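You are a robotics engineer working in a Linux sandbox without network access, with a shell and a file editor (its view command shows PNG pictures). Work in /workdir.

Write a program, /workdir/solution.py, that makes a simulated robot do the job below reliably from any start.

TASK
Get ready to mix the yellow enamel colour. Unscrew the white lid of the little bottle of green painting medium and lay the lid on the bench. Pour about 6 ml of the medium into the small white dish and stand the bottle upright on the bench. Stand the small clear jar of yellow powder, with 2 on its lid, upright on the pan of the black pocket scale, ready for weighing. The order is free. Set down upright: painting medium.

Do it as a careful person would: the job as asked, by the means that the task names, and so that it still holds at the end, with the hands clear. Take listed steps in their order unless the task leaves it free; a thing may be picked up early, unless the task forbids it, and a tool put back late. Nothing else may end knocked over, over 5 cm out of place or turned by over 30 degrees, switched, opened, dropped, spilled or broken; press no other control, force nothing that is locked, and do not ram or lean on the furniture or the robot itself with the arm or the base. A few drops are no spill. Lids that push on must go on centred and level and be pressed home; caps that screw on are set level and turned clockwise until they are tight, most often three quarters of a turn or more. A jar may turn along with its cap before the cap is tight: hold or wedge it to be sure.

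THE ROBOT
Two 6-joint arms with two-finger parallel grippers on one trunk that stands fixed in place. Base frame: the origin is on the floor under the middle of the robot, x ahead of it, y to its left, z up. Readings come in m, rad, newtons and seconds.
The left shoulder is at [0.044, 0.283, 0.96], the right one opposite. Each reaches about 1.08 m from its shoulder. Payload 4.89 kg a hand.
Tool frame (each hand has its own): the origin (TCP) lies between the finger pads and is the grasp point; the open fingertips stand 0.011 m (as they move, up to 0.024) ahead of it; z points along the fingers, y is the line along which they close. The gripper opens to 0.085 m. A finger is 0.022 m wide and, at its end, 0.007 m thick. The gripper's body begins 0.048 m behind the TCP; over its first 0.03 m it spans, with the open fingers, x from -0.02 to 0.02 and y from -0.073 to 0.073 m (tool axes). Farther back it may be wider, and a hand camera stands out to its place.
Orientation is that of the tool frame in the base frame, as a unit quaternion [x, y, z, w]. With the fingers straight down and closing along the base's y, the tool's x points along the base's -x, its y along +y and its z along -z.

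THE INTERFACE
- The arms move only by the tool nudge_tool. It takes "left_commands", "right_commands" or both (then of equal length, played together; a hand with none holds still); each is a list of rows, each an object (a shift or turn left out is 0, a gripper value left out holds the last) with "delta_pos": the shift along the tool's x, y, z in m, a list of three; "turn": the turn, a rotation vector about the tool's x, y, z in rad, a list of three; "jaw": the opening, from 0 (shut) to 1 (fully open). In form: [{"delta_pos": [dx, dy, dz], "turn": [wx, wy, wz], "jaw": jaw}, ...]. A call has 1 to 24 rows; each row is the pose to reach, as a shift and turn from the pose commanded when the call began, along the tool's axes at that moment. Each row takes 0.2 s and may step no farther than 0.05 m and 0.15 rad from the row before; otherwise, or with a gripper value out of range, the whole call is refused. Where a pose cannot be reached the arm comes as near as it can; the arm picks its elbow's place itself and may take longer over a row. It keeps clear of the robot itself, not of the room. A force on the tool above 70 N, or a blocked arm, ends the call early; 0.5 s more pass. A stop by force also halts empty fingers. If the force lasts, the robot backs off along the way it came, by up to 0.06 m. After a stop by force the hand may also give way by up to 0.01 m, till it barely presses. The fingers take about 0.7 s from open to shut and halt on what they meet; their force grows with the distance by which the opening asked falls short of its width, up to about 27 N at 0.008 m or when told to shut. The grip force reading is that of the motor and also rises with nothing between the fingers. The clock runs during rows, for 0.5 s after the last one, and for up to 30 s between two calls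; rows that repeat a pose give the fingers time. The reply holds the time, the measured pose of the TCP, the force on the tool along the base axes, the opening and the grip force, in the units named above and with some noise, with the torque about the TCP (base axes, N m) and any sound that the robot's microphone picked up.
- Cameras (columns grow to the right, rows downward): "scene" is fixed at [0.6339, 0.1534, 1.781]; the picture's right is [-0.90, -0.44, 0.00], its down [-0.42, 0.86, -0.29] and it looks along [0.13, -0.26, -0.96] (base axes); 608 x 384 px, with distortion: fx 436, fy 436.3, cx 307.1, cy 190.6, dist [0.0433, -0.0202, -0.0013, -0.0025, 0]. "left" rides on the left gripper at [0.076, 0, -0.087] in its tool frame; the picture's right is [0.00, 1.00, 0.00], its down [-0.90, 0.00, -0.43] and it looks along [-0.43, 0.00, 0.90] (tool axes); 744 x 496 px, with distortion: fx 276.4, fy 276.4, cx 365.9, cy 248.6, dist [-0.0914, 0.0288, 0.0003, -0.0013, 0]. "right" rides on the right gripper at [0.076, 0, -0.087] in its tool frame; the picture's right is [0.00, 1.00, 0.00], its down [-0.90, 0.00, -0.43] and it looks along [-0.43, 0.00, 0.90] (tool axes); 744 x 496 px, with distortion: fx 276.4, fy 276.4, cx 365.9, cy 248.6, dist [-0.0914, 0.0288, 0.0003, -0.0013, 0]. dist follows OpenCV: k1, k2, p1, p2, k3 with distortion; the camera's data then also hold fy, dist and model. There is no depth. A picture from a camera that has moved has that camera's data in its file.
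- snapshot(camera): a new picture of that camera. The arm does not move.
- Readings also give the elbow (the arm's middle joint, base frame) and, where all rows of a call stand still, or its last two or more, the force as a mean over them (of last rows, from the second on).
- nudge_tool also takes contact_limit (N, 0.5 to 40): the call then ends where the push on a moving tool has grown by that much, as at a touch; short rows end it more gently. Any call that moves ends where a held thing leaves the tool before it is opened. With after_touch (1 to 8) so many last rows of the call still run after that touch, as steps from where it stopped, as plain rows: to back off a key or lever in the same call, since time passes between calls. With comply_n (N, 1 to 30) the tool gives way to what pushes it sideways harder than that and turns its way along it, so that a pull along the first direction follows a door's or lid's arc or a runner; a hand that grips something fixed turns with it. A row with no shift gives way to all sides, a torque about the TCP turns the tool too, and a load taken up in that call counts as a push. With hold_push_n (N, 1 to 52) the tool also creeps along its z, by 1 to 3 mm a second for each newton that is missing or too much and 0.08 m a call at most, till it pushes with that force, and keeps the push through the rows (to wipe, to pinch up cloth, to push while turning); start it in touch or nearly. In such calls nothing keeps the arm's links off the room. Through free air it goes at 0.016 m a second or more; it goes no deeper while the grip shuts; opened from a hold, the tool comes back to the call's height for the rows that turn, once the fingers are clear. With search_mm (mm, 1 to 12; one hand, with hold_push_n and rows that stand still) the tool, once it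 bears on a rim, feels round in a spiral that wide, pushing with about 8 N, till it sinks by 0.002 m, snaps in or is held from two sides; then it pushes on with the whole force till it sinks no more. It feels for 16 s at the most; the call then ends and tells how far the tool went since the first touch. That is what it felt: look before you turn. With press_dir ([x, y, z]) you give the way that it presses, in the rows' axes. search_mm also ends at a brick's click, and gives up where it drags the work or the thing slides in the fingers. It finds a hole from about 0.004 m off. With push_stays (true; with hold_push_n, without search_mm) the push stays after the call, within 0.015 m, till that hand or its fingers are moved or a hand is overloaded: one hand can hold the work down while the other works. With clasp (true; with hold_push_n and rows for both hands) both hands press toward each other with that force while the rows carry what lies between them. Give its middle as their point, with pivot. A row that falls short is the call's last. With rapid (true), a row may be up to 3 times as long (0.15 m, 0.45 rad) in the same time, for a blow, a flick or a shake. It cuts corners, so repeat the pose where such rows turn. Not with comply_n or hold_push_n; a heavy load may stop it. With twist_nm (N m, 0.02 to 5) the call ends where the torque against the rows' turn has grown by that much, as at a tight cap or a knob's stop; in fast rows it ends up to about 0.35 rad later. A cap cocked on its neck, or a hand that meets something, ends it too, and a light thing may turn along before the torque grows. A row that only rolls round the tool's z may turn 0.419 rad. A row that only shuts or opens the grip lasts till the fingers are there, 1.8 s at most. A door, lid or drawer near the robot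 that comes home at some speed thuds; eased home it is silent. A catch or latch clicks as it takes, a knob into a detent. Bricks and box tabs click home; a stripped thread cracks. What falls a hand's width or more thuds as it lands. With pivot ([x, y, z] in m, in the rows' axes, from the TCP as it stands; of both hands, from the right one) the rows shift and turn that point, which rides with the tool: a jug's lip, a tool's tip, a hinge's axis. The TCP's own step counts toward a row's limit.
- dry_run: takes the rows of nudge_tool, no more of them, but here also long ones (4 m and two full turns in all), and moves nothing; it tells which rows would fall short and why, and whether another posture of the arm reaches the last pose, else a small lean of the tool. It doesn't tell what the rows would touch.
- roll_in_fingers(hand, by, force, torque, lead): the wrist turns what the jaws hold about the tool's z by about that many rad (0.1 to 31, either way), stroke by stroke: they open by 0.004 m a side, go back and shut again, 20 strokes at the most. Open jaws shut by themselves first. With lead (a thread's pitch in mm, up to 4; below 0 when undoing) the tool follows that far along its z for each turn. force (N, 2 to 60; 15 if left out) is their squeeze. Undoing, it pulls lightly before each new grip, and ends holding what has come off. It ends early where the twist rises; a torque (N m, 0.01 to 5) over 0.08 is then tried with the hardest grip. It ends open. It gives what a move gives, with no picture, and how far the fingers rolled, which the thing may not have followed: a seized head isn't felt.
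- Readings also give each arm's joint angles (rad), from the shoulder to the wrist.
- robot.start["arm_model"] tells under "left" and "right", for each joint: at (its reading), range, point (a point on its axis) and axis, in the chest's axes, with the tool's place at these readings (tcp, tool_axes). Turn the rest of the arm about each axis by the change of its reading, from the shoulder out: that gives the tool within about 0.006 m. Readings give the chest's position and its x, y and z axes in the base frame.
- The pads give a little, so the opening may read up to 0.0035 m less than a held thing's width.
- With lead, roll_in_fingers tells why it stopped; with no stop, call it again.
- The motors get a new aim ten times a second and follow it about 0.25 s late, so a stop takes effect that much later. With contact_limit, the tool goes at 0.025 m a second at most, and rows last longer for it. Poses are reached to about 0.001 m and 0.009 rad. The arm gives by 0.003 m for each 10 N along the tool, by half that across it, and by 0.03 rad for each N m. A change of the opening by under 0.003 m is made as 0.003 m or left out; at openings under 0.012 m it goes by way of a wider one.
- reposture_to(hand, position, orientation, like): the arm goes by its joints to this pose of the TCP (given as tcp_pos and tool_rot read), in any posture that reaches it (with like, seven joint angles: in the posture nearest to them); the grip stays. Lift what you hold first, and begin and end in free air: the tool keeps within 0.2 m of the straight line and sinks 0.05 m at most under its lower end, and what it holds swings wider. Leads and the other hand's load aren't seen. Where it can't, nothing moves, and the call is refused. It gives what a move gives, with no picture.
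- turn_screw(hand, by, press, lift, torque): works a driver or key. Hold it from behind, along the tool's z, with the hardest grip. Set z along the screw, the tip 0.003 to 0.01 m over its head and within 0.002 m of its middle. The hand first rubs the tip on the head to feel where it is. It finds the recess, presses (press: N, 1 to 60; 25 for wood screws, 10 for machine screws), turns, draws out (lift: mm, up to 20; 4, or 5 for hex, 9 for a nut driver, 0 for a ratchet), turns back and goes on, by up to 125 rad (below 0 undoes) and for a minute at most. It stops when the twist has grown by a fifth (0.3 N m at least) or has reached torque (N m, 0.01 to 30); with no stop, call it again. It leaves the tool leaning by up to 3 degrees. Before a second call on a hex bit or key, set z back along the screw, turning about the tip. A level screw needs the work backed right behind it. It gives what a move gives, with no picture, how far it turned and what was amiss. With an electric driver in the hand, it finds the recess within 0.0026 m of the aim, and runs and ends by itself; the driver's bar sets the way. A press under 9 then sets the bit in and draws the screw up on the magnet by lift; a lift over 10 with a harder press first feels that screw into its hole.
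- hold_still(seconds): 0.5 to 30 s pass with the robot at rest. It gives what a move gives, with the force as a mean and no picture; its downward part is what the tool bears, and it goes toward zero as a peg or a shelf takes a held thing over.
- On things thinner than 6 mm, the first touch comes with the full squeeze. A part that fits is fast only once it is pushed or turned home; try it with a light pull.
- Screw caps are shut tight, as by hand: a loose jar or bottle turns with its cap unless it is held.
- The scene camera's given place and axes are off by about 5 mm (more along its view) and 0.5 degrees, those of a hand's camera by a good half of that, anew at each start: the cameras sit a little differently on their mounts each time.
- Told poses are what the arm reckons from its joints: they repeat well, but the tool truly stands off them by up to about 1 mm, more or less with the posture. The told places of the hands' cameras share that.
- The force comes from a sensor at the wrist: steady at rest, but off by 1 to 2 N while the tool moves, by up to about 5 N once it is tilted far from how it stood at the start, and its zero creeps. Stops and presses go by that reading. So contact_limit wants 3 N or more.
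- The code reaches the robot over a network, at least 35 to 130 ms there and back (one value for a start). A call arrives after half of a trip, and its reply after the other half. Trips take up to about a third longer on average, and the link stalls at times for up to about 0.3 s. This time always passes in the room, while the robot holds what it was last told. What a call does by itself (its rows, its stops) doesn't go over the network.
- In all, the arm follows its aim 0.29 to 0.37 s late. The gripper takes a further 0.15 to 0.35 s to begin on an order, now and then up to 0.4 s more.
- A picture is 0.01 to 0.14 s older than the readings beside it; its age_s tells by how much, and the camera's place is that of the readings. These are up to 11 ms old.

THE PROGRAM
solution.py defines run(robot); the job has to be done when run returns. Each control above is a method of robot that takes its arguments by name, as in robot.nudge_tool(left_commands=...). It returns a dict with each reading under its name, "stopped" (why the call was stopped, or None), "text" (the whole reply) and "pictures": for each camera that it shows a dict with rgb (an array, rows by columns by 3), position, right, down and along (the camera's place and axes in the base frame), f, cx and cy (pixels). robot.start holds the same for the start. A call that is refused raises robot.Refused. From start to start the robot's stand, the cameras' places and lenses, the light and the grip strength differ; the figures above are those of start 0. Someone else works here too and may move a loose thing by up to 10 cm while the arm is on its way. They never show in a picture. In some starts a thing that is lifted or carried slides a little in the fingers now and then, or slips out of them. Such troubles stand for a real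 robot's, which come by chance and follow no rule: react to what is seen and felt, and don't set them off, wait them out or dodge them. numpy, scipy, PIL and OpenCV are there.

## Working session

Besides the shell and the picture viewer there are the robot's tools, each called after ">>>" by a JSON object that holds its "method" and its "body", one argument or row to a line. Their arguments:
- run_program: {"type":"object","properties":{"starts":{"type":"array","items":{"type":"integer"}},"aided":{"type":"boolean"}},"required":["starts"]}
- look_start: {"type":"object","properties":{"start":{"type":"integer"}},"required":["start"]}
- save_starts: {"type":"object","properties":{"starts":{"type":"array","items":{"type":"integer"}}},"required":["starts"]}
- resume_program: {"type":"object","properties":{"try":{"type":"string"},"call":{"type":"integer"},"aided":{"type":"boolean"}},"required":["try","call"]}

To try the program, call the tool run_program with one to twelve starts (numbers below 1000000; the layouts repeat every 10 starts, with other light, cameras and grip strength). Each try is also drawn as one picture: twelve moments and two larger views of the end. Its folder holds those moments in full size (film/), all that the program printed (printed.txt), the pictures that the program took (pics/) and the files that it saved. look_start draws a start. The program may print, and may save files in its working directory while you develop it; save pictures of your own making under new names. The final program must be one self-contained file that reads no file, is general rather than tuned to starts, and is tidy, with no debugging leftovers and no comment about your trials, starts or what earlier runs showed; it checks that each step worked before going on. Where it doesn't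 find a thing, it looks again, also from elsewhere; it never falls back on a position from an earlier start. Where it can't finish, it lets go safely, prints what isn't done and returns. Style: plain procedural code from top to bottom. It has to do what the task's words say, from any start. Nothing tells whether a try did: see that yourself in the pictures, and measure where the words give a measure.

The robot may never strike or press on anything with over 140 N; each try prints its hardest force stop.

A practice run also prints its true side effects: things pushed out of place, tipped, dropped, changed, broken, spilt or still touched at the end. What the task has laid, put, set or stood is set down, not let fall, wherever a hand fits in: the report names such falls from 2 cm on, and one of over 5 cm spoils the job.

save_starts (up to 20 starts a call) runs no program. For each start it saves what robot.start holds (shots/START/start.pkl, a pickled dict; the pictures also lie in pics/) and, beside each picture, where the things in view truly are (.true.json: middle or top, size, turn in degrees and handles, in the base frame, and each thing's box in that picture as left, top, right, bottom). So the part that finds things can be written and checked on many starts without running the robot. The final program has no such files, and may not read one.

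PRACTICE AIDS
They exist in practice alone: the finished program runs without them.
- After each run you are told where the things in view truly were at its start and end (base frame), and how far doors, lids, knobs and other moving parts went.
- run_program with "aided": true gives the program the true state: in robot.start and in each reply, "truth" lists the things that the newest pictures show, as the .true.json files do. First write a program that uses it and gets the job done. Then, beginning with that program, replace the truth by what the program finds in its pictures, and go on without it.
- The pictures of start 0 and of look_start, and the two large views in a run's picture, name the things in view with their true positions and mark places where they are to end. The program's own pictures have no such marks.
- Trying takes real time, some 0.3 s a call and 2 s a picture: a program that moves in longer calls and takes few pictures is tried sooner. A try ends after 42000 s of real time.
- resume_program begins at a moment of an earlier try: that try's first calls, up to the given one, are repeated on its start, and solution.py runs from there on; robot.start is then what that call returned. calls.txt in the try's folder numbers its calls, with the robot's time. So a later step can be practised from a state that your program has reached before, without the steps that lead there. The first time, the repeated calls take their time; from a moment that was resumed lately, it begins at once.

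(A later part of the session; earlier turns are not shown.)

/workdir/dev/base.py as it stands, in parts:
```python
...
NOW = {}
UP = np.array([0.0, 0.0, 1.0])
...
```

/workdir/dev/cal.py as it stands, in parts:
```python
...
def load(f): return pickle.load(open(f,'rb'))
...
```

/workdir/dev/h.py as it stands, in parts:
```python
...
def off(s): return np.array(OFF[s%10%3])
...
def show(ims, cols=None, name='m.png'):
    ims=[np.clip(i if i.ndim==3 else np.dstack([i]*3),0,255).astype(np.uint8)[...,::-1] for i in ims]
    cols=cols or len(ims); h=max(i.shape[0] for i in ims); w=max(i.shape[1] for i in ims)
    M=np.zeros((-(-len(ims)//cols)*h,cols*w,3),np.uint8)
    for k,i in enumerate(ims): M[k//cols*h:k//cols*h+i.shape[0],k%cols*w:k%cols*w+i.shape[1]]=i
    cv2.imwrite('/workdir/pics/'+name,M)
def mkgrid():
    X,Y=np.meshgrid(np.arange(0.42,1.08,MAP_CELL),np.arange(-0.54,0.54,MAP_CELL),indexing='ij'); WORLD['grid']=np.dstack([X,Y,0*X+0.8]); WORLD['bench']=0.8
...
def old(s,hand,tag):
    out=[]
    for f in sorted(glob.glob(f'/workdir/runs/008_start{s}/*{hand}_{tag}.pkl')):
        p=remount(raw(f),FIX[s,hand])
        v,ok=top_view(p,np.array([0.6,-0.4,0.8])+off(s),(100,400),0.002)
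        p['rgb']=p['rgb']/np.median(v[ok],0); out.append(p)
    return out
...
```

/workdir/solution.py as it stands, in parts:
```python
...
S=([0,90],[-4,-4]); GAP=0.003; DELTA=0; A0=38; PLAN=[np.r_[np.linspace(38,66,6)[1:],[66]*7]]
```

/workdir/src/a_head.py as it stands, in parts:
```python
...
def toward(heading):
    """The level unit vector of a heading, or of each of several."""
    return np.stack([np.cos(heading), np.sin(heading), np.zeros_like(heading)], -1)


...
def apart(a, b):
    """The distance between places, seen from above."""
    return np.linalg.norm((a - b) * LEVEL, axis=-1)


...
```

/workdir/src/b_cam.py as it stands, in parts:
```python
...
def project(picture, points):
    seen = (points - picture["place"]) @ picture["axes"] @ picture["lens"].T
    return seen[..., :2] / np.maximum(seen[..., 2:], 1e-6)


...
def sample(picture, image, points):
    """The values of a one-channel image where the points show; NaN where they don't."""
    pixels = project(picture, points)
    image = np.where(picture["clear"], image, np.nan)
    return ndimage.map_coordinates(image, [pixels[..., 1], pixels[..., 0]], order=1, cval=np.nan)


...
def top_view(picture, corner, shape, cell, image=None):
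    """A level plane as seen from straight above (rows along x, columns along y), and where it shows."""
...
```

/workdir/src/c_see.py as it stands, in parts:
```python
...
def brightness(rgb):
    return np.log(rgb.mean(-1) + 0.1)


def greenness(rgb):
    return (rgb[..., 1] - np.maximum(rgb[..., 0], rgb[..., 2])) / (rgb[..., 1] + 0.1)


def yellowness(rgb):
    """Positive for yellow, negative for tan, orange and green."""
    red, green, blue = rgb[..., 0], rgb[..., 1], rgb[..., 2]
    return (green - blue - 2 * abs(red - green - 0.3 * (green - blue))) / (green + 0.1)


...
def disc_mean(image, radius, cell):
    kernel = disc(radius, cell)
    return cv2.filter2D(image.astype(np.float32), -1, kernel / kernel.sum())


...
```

View /workdir/pics/m.png

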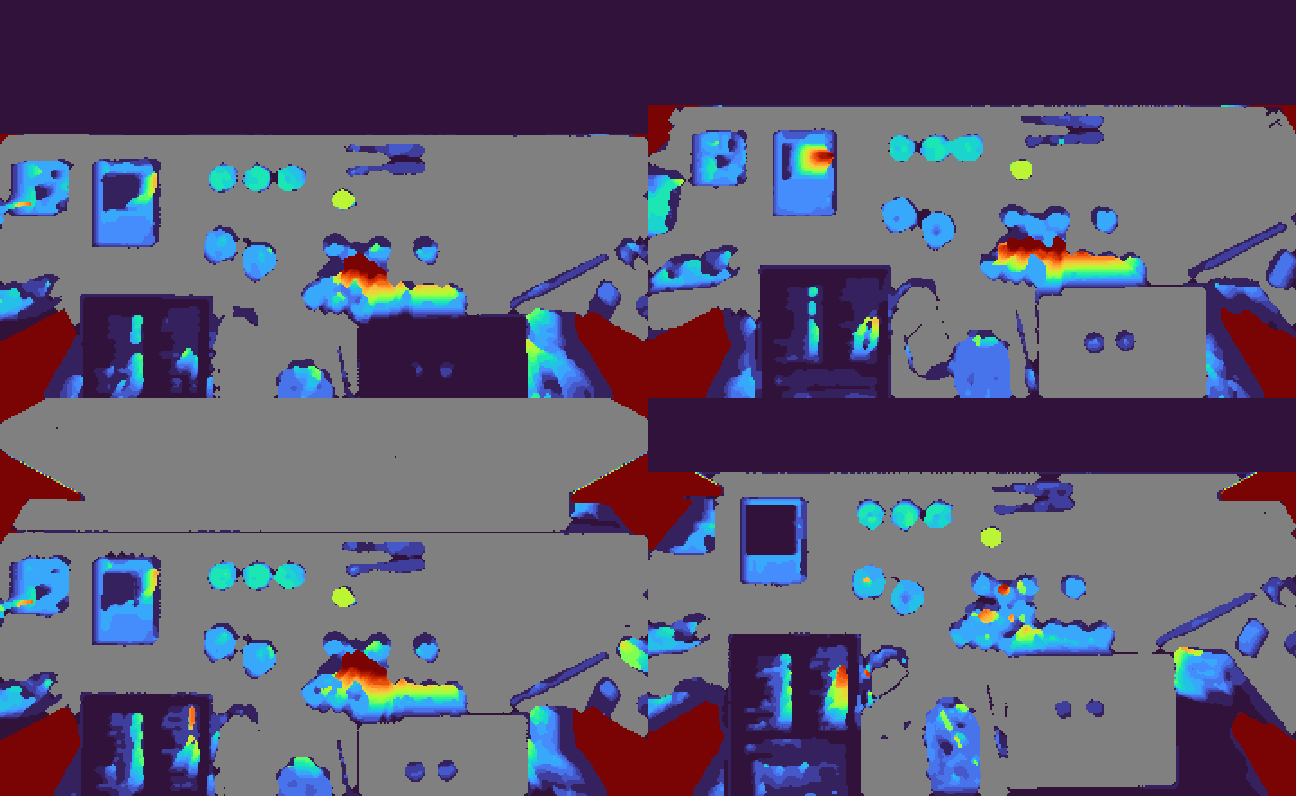

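```bash
cd /workdir/src && cat > d_find.py <<'EOF'
def plane_of(pictures, middle, reach, cell):
    """A square of places round a middle, and a function that averages a cue over its top views."""
    span = np.arange(-round(reach / cell), round(reach / cell) + 1) * cell
    places = middle + np.dstack(np.meshgrid(span, span, [0], indexing="ij"))

    def gather(height, cue):
        total, count = 0, 0
        for picture in pictures:
            view, shows = top_view(picture, places[0, 0] + height * UP, places.shape[:2], cell)
            total, count = total + cue(view) * shows, count + shows
        return (total / np.maximum(count, max(1, len(pictures) / 4))).astype(np.float32)

    return places, gather


def rim_match(gather, height, radius, cell):
    """How much of a bright disc's edge shows round each place, up to 1."""
    def slopes(view):
        slope = np.array(np.gradient(cv2.GaussianBlur(brightness(view), (0, 0), 0.0008 / cell), cell))
        return slope / (np.hypot(*slope) + 25)

    span = np.arange(-round(radius / cell) - 3, round(radius / cell) + 4) * cell
    outward = np.array(np.meshgrid(span, span, indexing="ij"))
    ring = np.exp(-((np.hypot(*outward) - radius) / (0.7 * cell)) ** 2)
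    return -sum(cv2.filter2D(slope, -1, way * ring / ring.sum() / radius)
                for slope, way in zip(gather(height, slopes), outward))


def colourless(view):
    return (np.ptp(view, axis=2) < 0.2 * view.max(2)) & (view.min(2) > 0.6)


def match_bottle(gather, cell):
    green = disc_mean(gather(0.005, lambda view: greenness(view) > 0.15), BORE_RADIUS, cell)
    white = disc_mean(gather(LID_TOP, colourless), 0.8 * LID_RADIUS, cell)
    return rim_match(gather, LID_TOP, LID_RADIUS, cell) * (green > 0.15) * (white > 0.7)


def match_dish(gather, cell):
    white = gather(DISH_HEIGHT, lambda view: colourless(view) | (greenness(view) > 0.1))
    return rim_match(gather, DISH_HEIGHT, DISH_RADIUS, cell) * (disc_mean(white, 0.8 * DISH_RADIUS, cell) > 0.6)


def match_jar(gather, cell):
    yellow = gather(POWDER_HEIGHT, lambda view: yellowness(cv2.GaussianBlur(view, (0, 0), 0.001 / cell)) > 0.12)
    inner, outer = disc_mean(yellow, POWDER_RADIUS, cell), disc_mean(yellow, 2 * POWDER_RADIUS, cell)
    return 2 * inner - 4 * outer


def match_pan(gather, cell):
    """The scale is a dark slab on lighter ground, with its pale green display beside the pan."""
    dark = gather(SCALE_HEIGHT, lambda view: np.clip((0.8 - view.max(2)) / 0.25, 0, 1))
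    pale = gather(SCALE_HEIGHT, lambda view: (greenness(view) > 0.03) & (view.min(2) > 0.6))
    span = np.arange(-round(0.115 / cell), round(0.115 / cell) + 1) * cell
    best = 0
    for way in AROUND:
        along, across = span[:, None] * way[0] + span * way[1], span * way[0] - span[:, None] * way[1]
        beyond = np.maximum(abs(along - PAN_OFFSET) - SCALE_LENGTH / 2, abs(across) - SCALE_WIDTH / 2)
        frame, ground, display = (cv2.filter2D(image, -1, part / part.sum()) for image, part in (
            (dark, abs(beyond + 0.003) < 0.003), (dark, abs(beyond - 0.007) < 0.005),
            (pale, (abs(along - 0.066) < 0.006) & (abs(across) < 0.018))))
        best = np.maximum(best, (frame - ground) * np.minimum(2 * display, 1))
    return best


EOF
cd ../dev; cat > t3.py <<'EOF'
from h import *
mkgrid()
NOM={'bottle':[0.65,0.03,0.8],'dish':[0.75,-0.11,0.8],'jar':[0.731,0.167,0.8],'pan':[0.635,-0.33,0.8]}
M={'bottle':match_bottle,'dish':match_dish,'jar':match_jar,'pan':match_pan}
def loc(k,pics,mid,reach,true):
    t=time.time()
    P,g=plane_of(pics,mid,reach,0.002); S=M[k](g,0.002); i=np.unravel_index(S.argmax(),S.shape); p=P[i]
    S2=np.where(apart(P,p)>0.03,S,-1); j=np.unravel_index(S2.argmax(),S.shape); f=0
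    if k!='pan':
        Q,g=plane_of(pics,p,0.04,0.0005); F=M[k](g,0.0005); p=Q.reshape(-1,3)[F.argmax()]; f=F.max()
    return f'{k} {S[i]:.2f}/{f:.2f} err {((p-true)[:2]*1000).round(1)} 2nd {S2[j]:.2f} {P[j][:2].round(2)} {time.time()-t:.1f}s'
for s in (0,2,3,4):
    pics=old(s,'left','survey[0-4]')+old(s,'right','survey[0-4]')
    for k in M: print(s,'survey',loc(k,pics,np.array([0.7503,0.0003,0.8]),0.5,NOM[k]+off(s)))
    for k,h,tag in (('jar','left','jarhigh'),('jar','left','jarnear'),('jar','right','jarhigh'),('jar','right','jarnear'),('dish','right','dish'),('dish','left','p30'),('dish','right','pooltop'),('bottle','left','bottletop'),('bottle','left','bottlefar'),('bottle','left','bottlenear'),('bottle','right','lidtop'),('pan','right','jarset'),('pan','right','survey0')):
        p=old(s,h,tag); true=np.array(NOM[k])+off(s)
        if k=='jar': true=np.array([t['centre'] for t in NOW['truth'] if t['name']=='yellow powder jar'][0]); true[2]=0.8
        print('   ',h,tag,loc(k,p,true+[0.0103,0.0103,0],0.2,true))
    for name,c in (('yellow',[0.731,0.167]),('tan',[0.777,0.009])):
        hs=[]
        for p in pics:
            v,ok=top_view(p,np.r_[c,0.809]+off(s)-[0.013,0.013,0],(26,26),0.001); v=v[ok]
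            if len(v)<300: continue
            sat=(v[:,0]-v[:,2])/(v[:,1]+.1); v=v[sat>np.percentile(sat,70)].mean(0)
            hs.append(f'{(v[0]-v[1])/(v[1]-v[2]):.2f}/{(v[1]-v[2])/(v[1]+.1):.2f}')
        print('   ',name,hs)
EOF
python3 t3.py
```

```text
0 survey bottle 0.74/0.80 err [0.8 0.3] 2nd 0.06 [ 0.74 -0.13] 0.7s
0 survey dish 0.72/0.80 err [0.8 0.3] 2nd 0.36 [0.96 0.36] 0.6s
0 survey jar 0.47/0.46 err [-2.2 -3.7] 2nd 0.08 [ 1.03 -0.22] 0.1s
0 survey pan 0.67/0.00 err [-2.7  2.3] 2nd 0.29 [ 0.86 -0.33] 1.9s
    left jarhigh jar 0.54/0.54 err [2.3 0.3] 2nd 0.00 [ 0.83 -0.01] 0.0s
    left jarnear jar 0.42/0.42 err [-3.2  0.3] 2nd 0.00 [0.82 0.35] 0.0s
    right jarhigh jar 0.56/0.56 err [1.3 0.8] 2nd 0.00 [ 0.79 -0.16] 0.0s
    right jarnear jar 0.47/0.49 err [0.8 0.8] 2nd 0.00 [ 0.79 -0.14] 0.0s
    right dish dish 0.76/0.88 err [-0.2  0.8] 2nd 0.39 [0.74 0.05] 0.0s
    left p30 dish 0.50/0.60 err [-0.2 -1.2] 2nd 0.44 [ 0.79 -0.24] 0.0s
    right pooltop dish 0.64/0.78 err [1.8 0.8] 2nd 0.37 [ 1.04 -0.04] 0.0s
    left bottletop bottle 0.77/0.83 err [0.8 0.3] 2nd 0.23 [ 0.74 -0.13] 0.0s
    left bottlefar bottle 0.75/0.82 err [-0.2 -0.7] 2nd 0.03 [ 0.7  -0.12] 0.0s
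    left bottlenear bottle 0.75/0.83 err [-0.2 -0.2] 2nd 0.37 [ 0.7  -0.15] 0.0s
    right lidtop bottle 0.82/0.86 err [-0.2 -0.7] 2nd -0.00 [ 0.56 -0.16] 0.0s
    right jarset pan 0.61/0.00 err [-3.7  0.3] 2nd 0.25 [ 0.87 -0.35] 0.5s
    right survey0 pan 0.72/0.00 err [-1.7  2.3] 2nd 0.31 [ 0.86 -0.33] 0.5s
    yellow ['0.38/0.25', '0.39/0.25', '0.40/0.25', '0.38/0.22', '0.39/0.25', '0.36/0.23', '0.37/0.26']
    tan ['0.91/0.20', '0.95/0.20', '0.92/0.20', '0.89/0.21', '0.93/0.19', '0.90/0.19', '0.93/0.18', '0.91/0.17']
2 survey bottle 0.76/0.85 err [0.8 0.3] 2nd 0.04 [ 0.64 -0.06] 0.7s
2 survey dish 0.77/0.89 err [0.8 0.8] 2nd 0.34 [ 0.7 -0.4] 0.6s
2 survey jar 0.45/0.45 err [0.8 0.3] 2nd 0.07 [ 0.78 -0.5 ] 0.1s
2 survey pan 0.76/0.00 err [-0.7  2.3] 2nd 0.32 [ 0.81 -0.28] 1.9s
    left jarhigh jar 0.58/0.59 err [1.8 0.8] 2nd 0.00 [0.78 0.41] 0.0s
    left jarnear jar 0.45/0.46 err [2.3 0.8] 2nd 0.00 [0.78 0.41] 0.0s
    right jarhigh jar 0.56/0.59 err [0.8 1.3] 2nd 0.00 [ 0.74 -0.12] 0.0s
    right jarnear jar 0.46/0.49 err [1.3 0.8] 2nd 0.00 [ 0.73 -0.11] 0.0s
    right dish dish 0.72/0.91 err [0.8 1.3] 2nd 0.46 [0.69 0.1 ] 0.0s
    left p30 dish 0.46/0.48 err [ -60.7 -126.7] 2nd 0.43 [ 0.8  -0.06] 0.0s
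    right pooltop dish 0.59/0.83 err [0.8 1.3] 2nd 0.41 [0.99 0.01] 0.0s
    left bottletop bottle 0.77/0.85 err [0.3 0.8] 2nd 0.23 [ 0.69 -0.08] 0.0s
    left bottlefar bottle 0.76/0.85 err [0.3 0.3] 2nd 0.00 [ 0.51 -0.11] 0.0s
    left bottlenear bottle 0.74/0.85 err [0.3 0.8] 2nd 0.31 [ 0.65 -0.09] 0.0s
    right lidtop bottle 0.84/0.88 err [-0.2  0.3] 2nd -0.00 [ 0.51 -0.11] 0.0s
    right jarset pan 0.64/0.00 err [-3.7  0.3] 2nd 0.26 [ 0.82 -0.28] 0.5s
    right survey0 pan 0.83/0.00 err [-1.7  2.3] 2nd 0.36 [ 0.82 -0.28] 0.5s
    yellow ['0.34/0.28', '0.32/0.29', '0.35/0.29', '0.36/0.29', '0.35/0.28', '0.34/0.28', '0.34/0.25']
    tan ['0.93/0.22', '0.93/0.22', '0.95/0.22', '0.96/0.22', '1.03/0.12', '0.85/0.21', '0.95/0.20', '0.87/0.21']
3 survey bottle 0.76/0.84 err [ 0.8 -0.2] 2nd 0.07 [ 0.74 -0.13] 0.7s
3 survey dish 0.71/0.84 err [ 0.8 -0.2] 2nd 0.32 [0.96 0.36] 0.6s
3 survey jar 0.50/0.48 err [-2.2 -3.7] 2nd 0.08 [ 1.03 -0.22] 0.1s
3 survey pan 0.67/0.00 err [-2.7  2.3] 2nd 0.30 [ 0.86 -0.33] 1.9s
    left jarhigh jar 0.58/0.58 err [ 1.8 -0.2] 2nd 0.00 [0.83 0.35] 0.0s
    left jarnear jar 0.45/0.45 err [ 2.8 -0.7] 2nd 0.00 [0.83 0.36] 0.0s
    right jarhigh jar 0.54/0.58 err [0.8 1.3] 2nd 0.00 [ 0.79 -0.16] 0.0s
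    right jarnear jar 0.46/0.52 err [1.3 1.3] 2nd 0.00 [ 0.78 -0.16] 0.0s
    right dish dish 0.75/0.90 err [0.3 0.8] 2nd 0.44 [0.74 0.05] 0.0s
    left p30 dish 0.44/0.45 err [ -62.2 -127.7] 2nd 0.35 [ 1.05 -0.05] 0.0s
    right pooltop dish 0.62/0.74 err [0.3 0.8] 2nd 0.41 [ 1.04 -0.04] 0.0s
    left bottletop bottle 0.76/0.85 err [ 0.8 -0.2] 2nd 0.23 [ 0.74 -0.13] 0.0s
    left bottlefar bottle 0.73/0.86 err [ 0.8 -0.7] 2nd 0.13 [ 0.7  -0.13] 0.0s
    left bottlenear bottle 0.74/0.87 err [-0.2 -0.7] 2nd 0.29 [ 0.7  -0.14] 0.0s
    right lidtop bottle 0.84/0.88 err [-0.2  0.8] 2nd -0.00 [ 0.56 -0.16] 0.0s
    right jarset pan 0.59/0.00 err [-3.7  0.3] 2nd 0.22 [ 0.87 -0.33] 0.5s
    right survey0 pan 0.69/0.00 err [-1.7  2.3] 2nd 0.31 [ 0.86 -0.33] 0.5s
    yellow ['0.35/0.28', '0.37/0.28', '0.37/0.28', '0.34/0.26', '0.36/0.27', '0.36/0.25', '0.37/0.29']
    tan ['0.96/0.22', '0.88/0.22', '0.90/0.22', '0.92/0.21', '0.89/0.21', '0.91/0.19', '0.89/0.19']
4 survey bottle 0.78/0.83 err [ 0.3 -0.2] 2nd 0.19 [ 0.58 -0.11] 0.7s
4 survey dish 0.71/0.81 err [ 0.8 -0.2] 2nd 0.41 [0.86 0.37] 0.6s
4 survey jar 0.49/0.46 err [ 0.8 -0.7] 2nd 0.10 [ 0.94 -0.22] 0.1s
4 survey pan 0.64/0.00 err [-0.7  2.3] 2nd 0.32 [ 0.76 -0.33] 1.9s
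    left jarhigh jar 0.57/0.56 err [ 2.3 -0.2] 2nd 0.00 [0.72 0.07] 0.0s
    left jarnear jar 0.45/0.45 err [3.3 0.3] 2nd 0.00 [ 0.73 -0.01] 0.0s
    right jarhigh jar 0.62/0.59 err [2.3 0.3] 2nd 0.00 [ 0.69 -0.16] 0.0s
    right jarnear jar 0.46/0.46 err [-3.2  0.8] 2nd 0.00 [ 0.69 -0.16] 0.0s
    right dish dish 0.70/0.90 err [0.8 0.8] 2nd 0.46 [0.64 0.05] 0.0s
    left p30 dish 0.48/0.57 err [-0.2 -1.7] 2nd 0.46 [ 0.69 -0.24] 0.0s
    right pooltop dish 0.59/0.84 err [0.8 1.3] 2nd 0.40 [ 0.94 -0.04] 0.0s
    left bottletop bottle 0.79/0.84 err [ 0.8 -0.2] 2nd 0.24 [ 0.64 -0.13] 0.0s
    left bottlefar bottle 0.76/0.83 err [ 0.3 -0.7] 2nd 0.00 [ 0.46 -0.16] 0.0s
    left bottlenear bottle 0.78/0.86 err [-0.2 -0.2] 2nd 0.37 [ 0.6  -0.15] 0.0s
    right lidtop bottle 0.84/0.88 err [-0.2  1.3] 2nd 0.00 [ 0.46 -0.16] 0.0s
    right jarset pan 0.61/0.00 err [-1.7  0.3] 2nd 0.28 [ 0.77 -0.33] 0.5s
    right survey0 pan 0.66/0.00 err [0.3 2.3] 2nd 0.33 [ 0.76 -0.33] 0.5s
    yellow ['0.37/0.28', '0.36/0.27', '0.37/0.27', '0.37/0.28', '0.37/0.27', '0.37/0.28', '0.32/0.27']
    tan ['0.98/0.21', '0.95/0.21', '0.99/0.21', '0.99/0.21', '0.99/0.22', '0.93/0.21', '0.91/0.21', '0.96/0.21', '0.89/0.20', '0.90/0.22']
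```

```bash
cd /workdir/dev; cat > t4.py <<'EOF'
from h import *
mkgrid()
def exg(rgb): return rgb[...,1]-np.maximum(rgb[...,0],rgb[...,2])
def lev(pic,foot,R=0.0122):
    d=foot-pic['place']; hd=math.atan2(d[1],d[0])
    zz=np.arange(0.0,0.05,0.0001)
    P=foot+R*toward(hd+np.linspace(-0.5,0.5,15))[:,None]+zz[:,None]*UP
    pic=dict(pic,clear=np.ones_like(pic['clear']))
    prof=np.median(sample(pic,exg(pic['rgb']),P),0)
    return zz[ndimage.gaussian_filter1d(prof,6,order=1).argmin()]*1000
ims=[]
for s in (0,2,3,4):
    B=np.array([0.65,0.03,0.8])+off(s); D=np.array([0.75,-0.11,0.8])+off(s)
    o=[]
    for tag in ('standing','before','after','stood','free'):
        for h in ('left','right'):
            p=old(s,h,tag)
            if not p: continue
            p=p[0]; f=np.array([t['centre'] for t in NOW['truth'] if t['name']=='painting medium bottle'][0])-0.025*UP
            o.append(f'{tag[:5]}.{h[0]} {lev(p,f):.1f}')
            if s==3:
                u,v=project(p,f+0.025*UP).astype(int); ims.append(cv2.resize(p['rgb'][max(v-60,0):v+60,u-50:u+50]*140,None,fx=2.5,fy=2.5,interpolation=2))
    print(s,o)
show(ims,5)
EOF
python3 t4.py
```

```text
0 ['stand.l 37.8', 'stand.r 37.2', 'befor.l 38.5', 'befor.r 37.2', 'after.l 24.0', 'after.r 22.3', 'stood.l 24.1', 'stood.r 23.8', 'free.l 23.2']
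2 ['stand.l 37.5', 'stand.r 37.6', 'befor.l 37.5', 'befor.r 36.5', 'after.l 21.5', 'after.r 20.9', 'stood.l 21.1', 'stood.r 22.0', 'free.l 20.2']
3 ['stand.l 37.4', 'stand.r 37.0', 'befor.l 38.0', 'befor.r 36.3', 'after.l 22.4', 'after.r 21.1', 'stood.l 22.5', 'stood.r 22.6', 'free.l 21.9']
4 ['stand.l 37.8', 'stand.r 38.6', 'befor.l 38.7', 'befor.r 36.6', 'after.l 22.1', 'after.r 21.4', 'stood.l 22.2', 'stood.r 22.6', 'free.l 21.6']
```

View /workdir/pics/m.png

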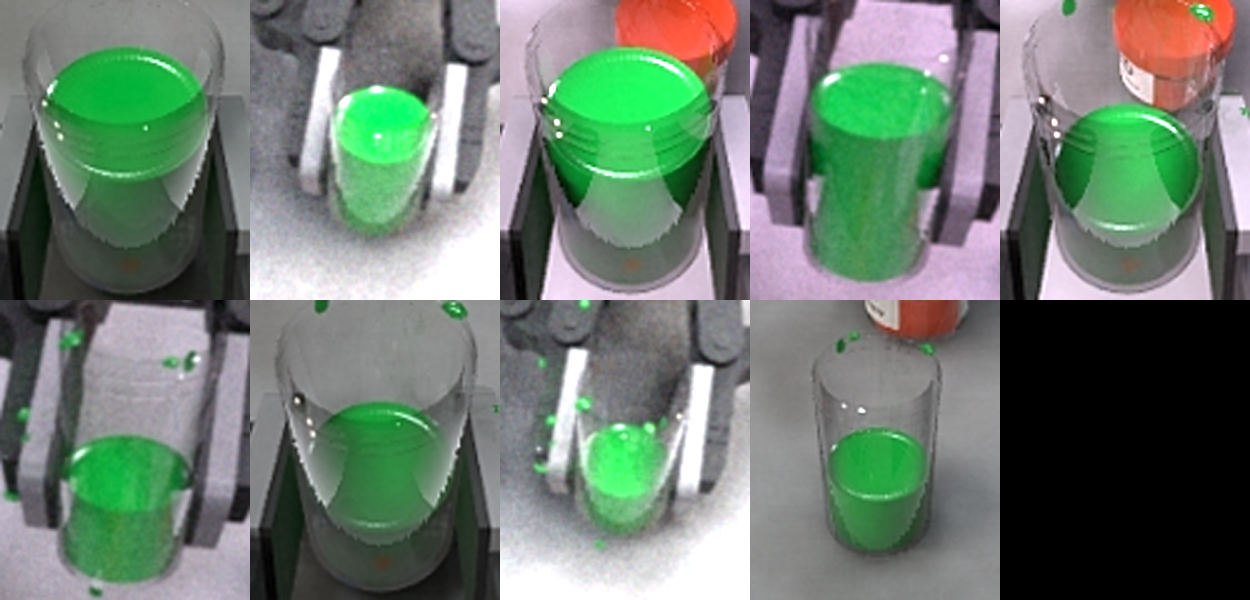

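```bash
cd /workdir; df -h . | tail -1; grep -n "STOP\|grip\|strokes" runs/008_start3/printed.txt | cut -c1-220 | head -50; python3 - <<'EOF'
import pickle,glob
d=pickle.load(open(glob.glob('runs/008_start3/*left_stood*')[0],'rb'))['now']
print([k for k in d]); print(d['text'][:900])
EOF
```

```text
/dev/vda        252G  2.0G   80G   3% /
19:left grip 0.0376 25.8 [0.2, 0.6, -0.2] None
27:STOP stopped in row 15 (left hand): the force on the tool changed by as much as was asked; the commanded pose now lies on the row's line, as far along as the tool got
29:left grip 0.0556 0.0 [0.0, 0.7, -0.1] None
36:right grip 0.0376 26.1 [0.2, -0.5, 0.1] None
44:STOP stopped in row 14 (right hand): the force on the tool changed by as much as was asked; the commanded pose now lies on the row's line, as far along as the tool got
46:right grip 0.0556 0.1 [0.0, -0.1, 0.5] None
55:left grip 0.0276 25.3 [0.5, 1.4, -1.9] None
59:right grip 0.0316 25.9 [-1.2, 1.6, 0.8] None
61:right grip 0.0408 0.1 [0.1, 0.7, -0.2] None
63:right grip 0.0312 25.7 [-0.2, 0.6, 0.4] None
65:right grip 0.0408 0.2 [0.2, 0.6, 0.2] None
67:right grip 0.0316 26.0 [-0.3, 0.6, 0.1] None
69:right grip 0.0408 0.1 [0.2, 0.4, -0.1] None
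71:right grip 0.0316 26.1 [0.3, -0.1, 0.2] None
73:right grip 0.0408 0.1 [-0.1, -0.1, -0.3] None
75:right grip 0.0316 25.7 [-0.5, 0.7, 0.1] None
77:right grip 0.04 0.0 [0.0, 0.4, 0.4] None
79:right grip 0.0316 26.7 [0.1, 0.0, 0.3] None
83:STOP stopped in row 7 (right hand): the force on the tool changed by as much as was asked; the commanded pose now lies on the row's line, as far along as the tool got
85:right grip 0.0408 0.0 [-0.1, -0.5, 0.5] None
87:right grip 0.0316 25.9 [0.3, -0.6, 0.2] None
91:strokes 7
99:STOP stopped in row 15 (right hand): the force on the tool changed by as much as was asked; the commanded pose now lies on the row's line, as far along as the tool got
102:right grip 0.0449 0.0 [0.2, 0.1, 0.5] None
124:STOP stopped in row 16 (left hand): the force on the tool changed by as much as was asked; the commanded pose now lies on the row's line, as far along as the tool got
126:left grip 0.0488 0.0 [0.2, 1.4, -2.1] None
['stopped', 'text', 't', 'left_tcp_pos', 'left_tool_rot', 'left_wrist_force', 'left_ft_torque', 'left_grip_width', 'left_finger_force', 'left_joint angles', 'left_elbow', 'right_tcp_pos', 'right_tool_rot', 'right_wrist_force', 'right_ft_torque', 'right_grip_width', 'right_finger_force', 'right_joint angles', 'right_elbow', 'chest position', 'chest axes', 'truth', 'arm_model', "right joints allow a turn about the tool's z of", 'taken', "left joints allow a turn about the tool's z of", 'left_mean force', 'right_mean force', 'stopped in row 15 (left hand)', 'stopped in row 14 (right hand)', 'stopped in row 7 (right hand)', 'stopped in row 15 (right hand)', 'stopped in row 16 (left hand)']
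taken
```

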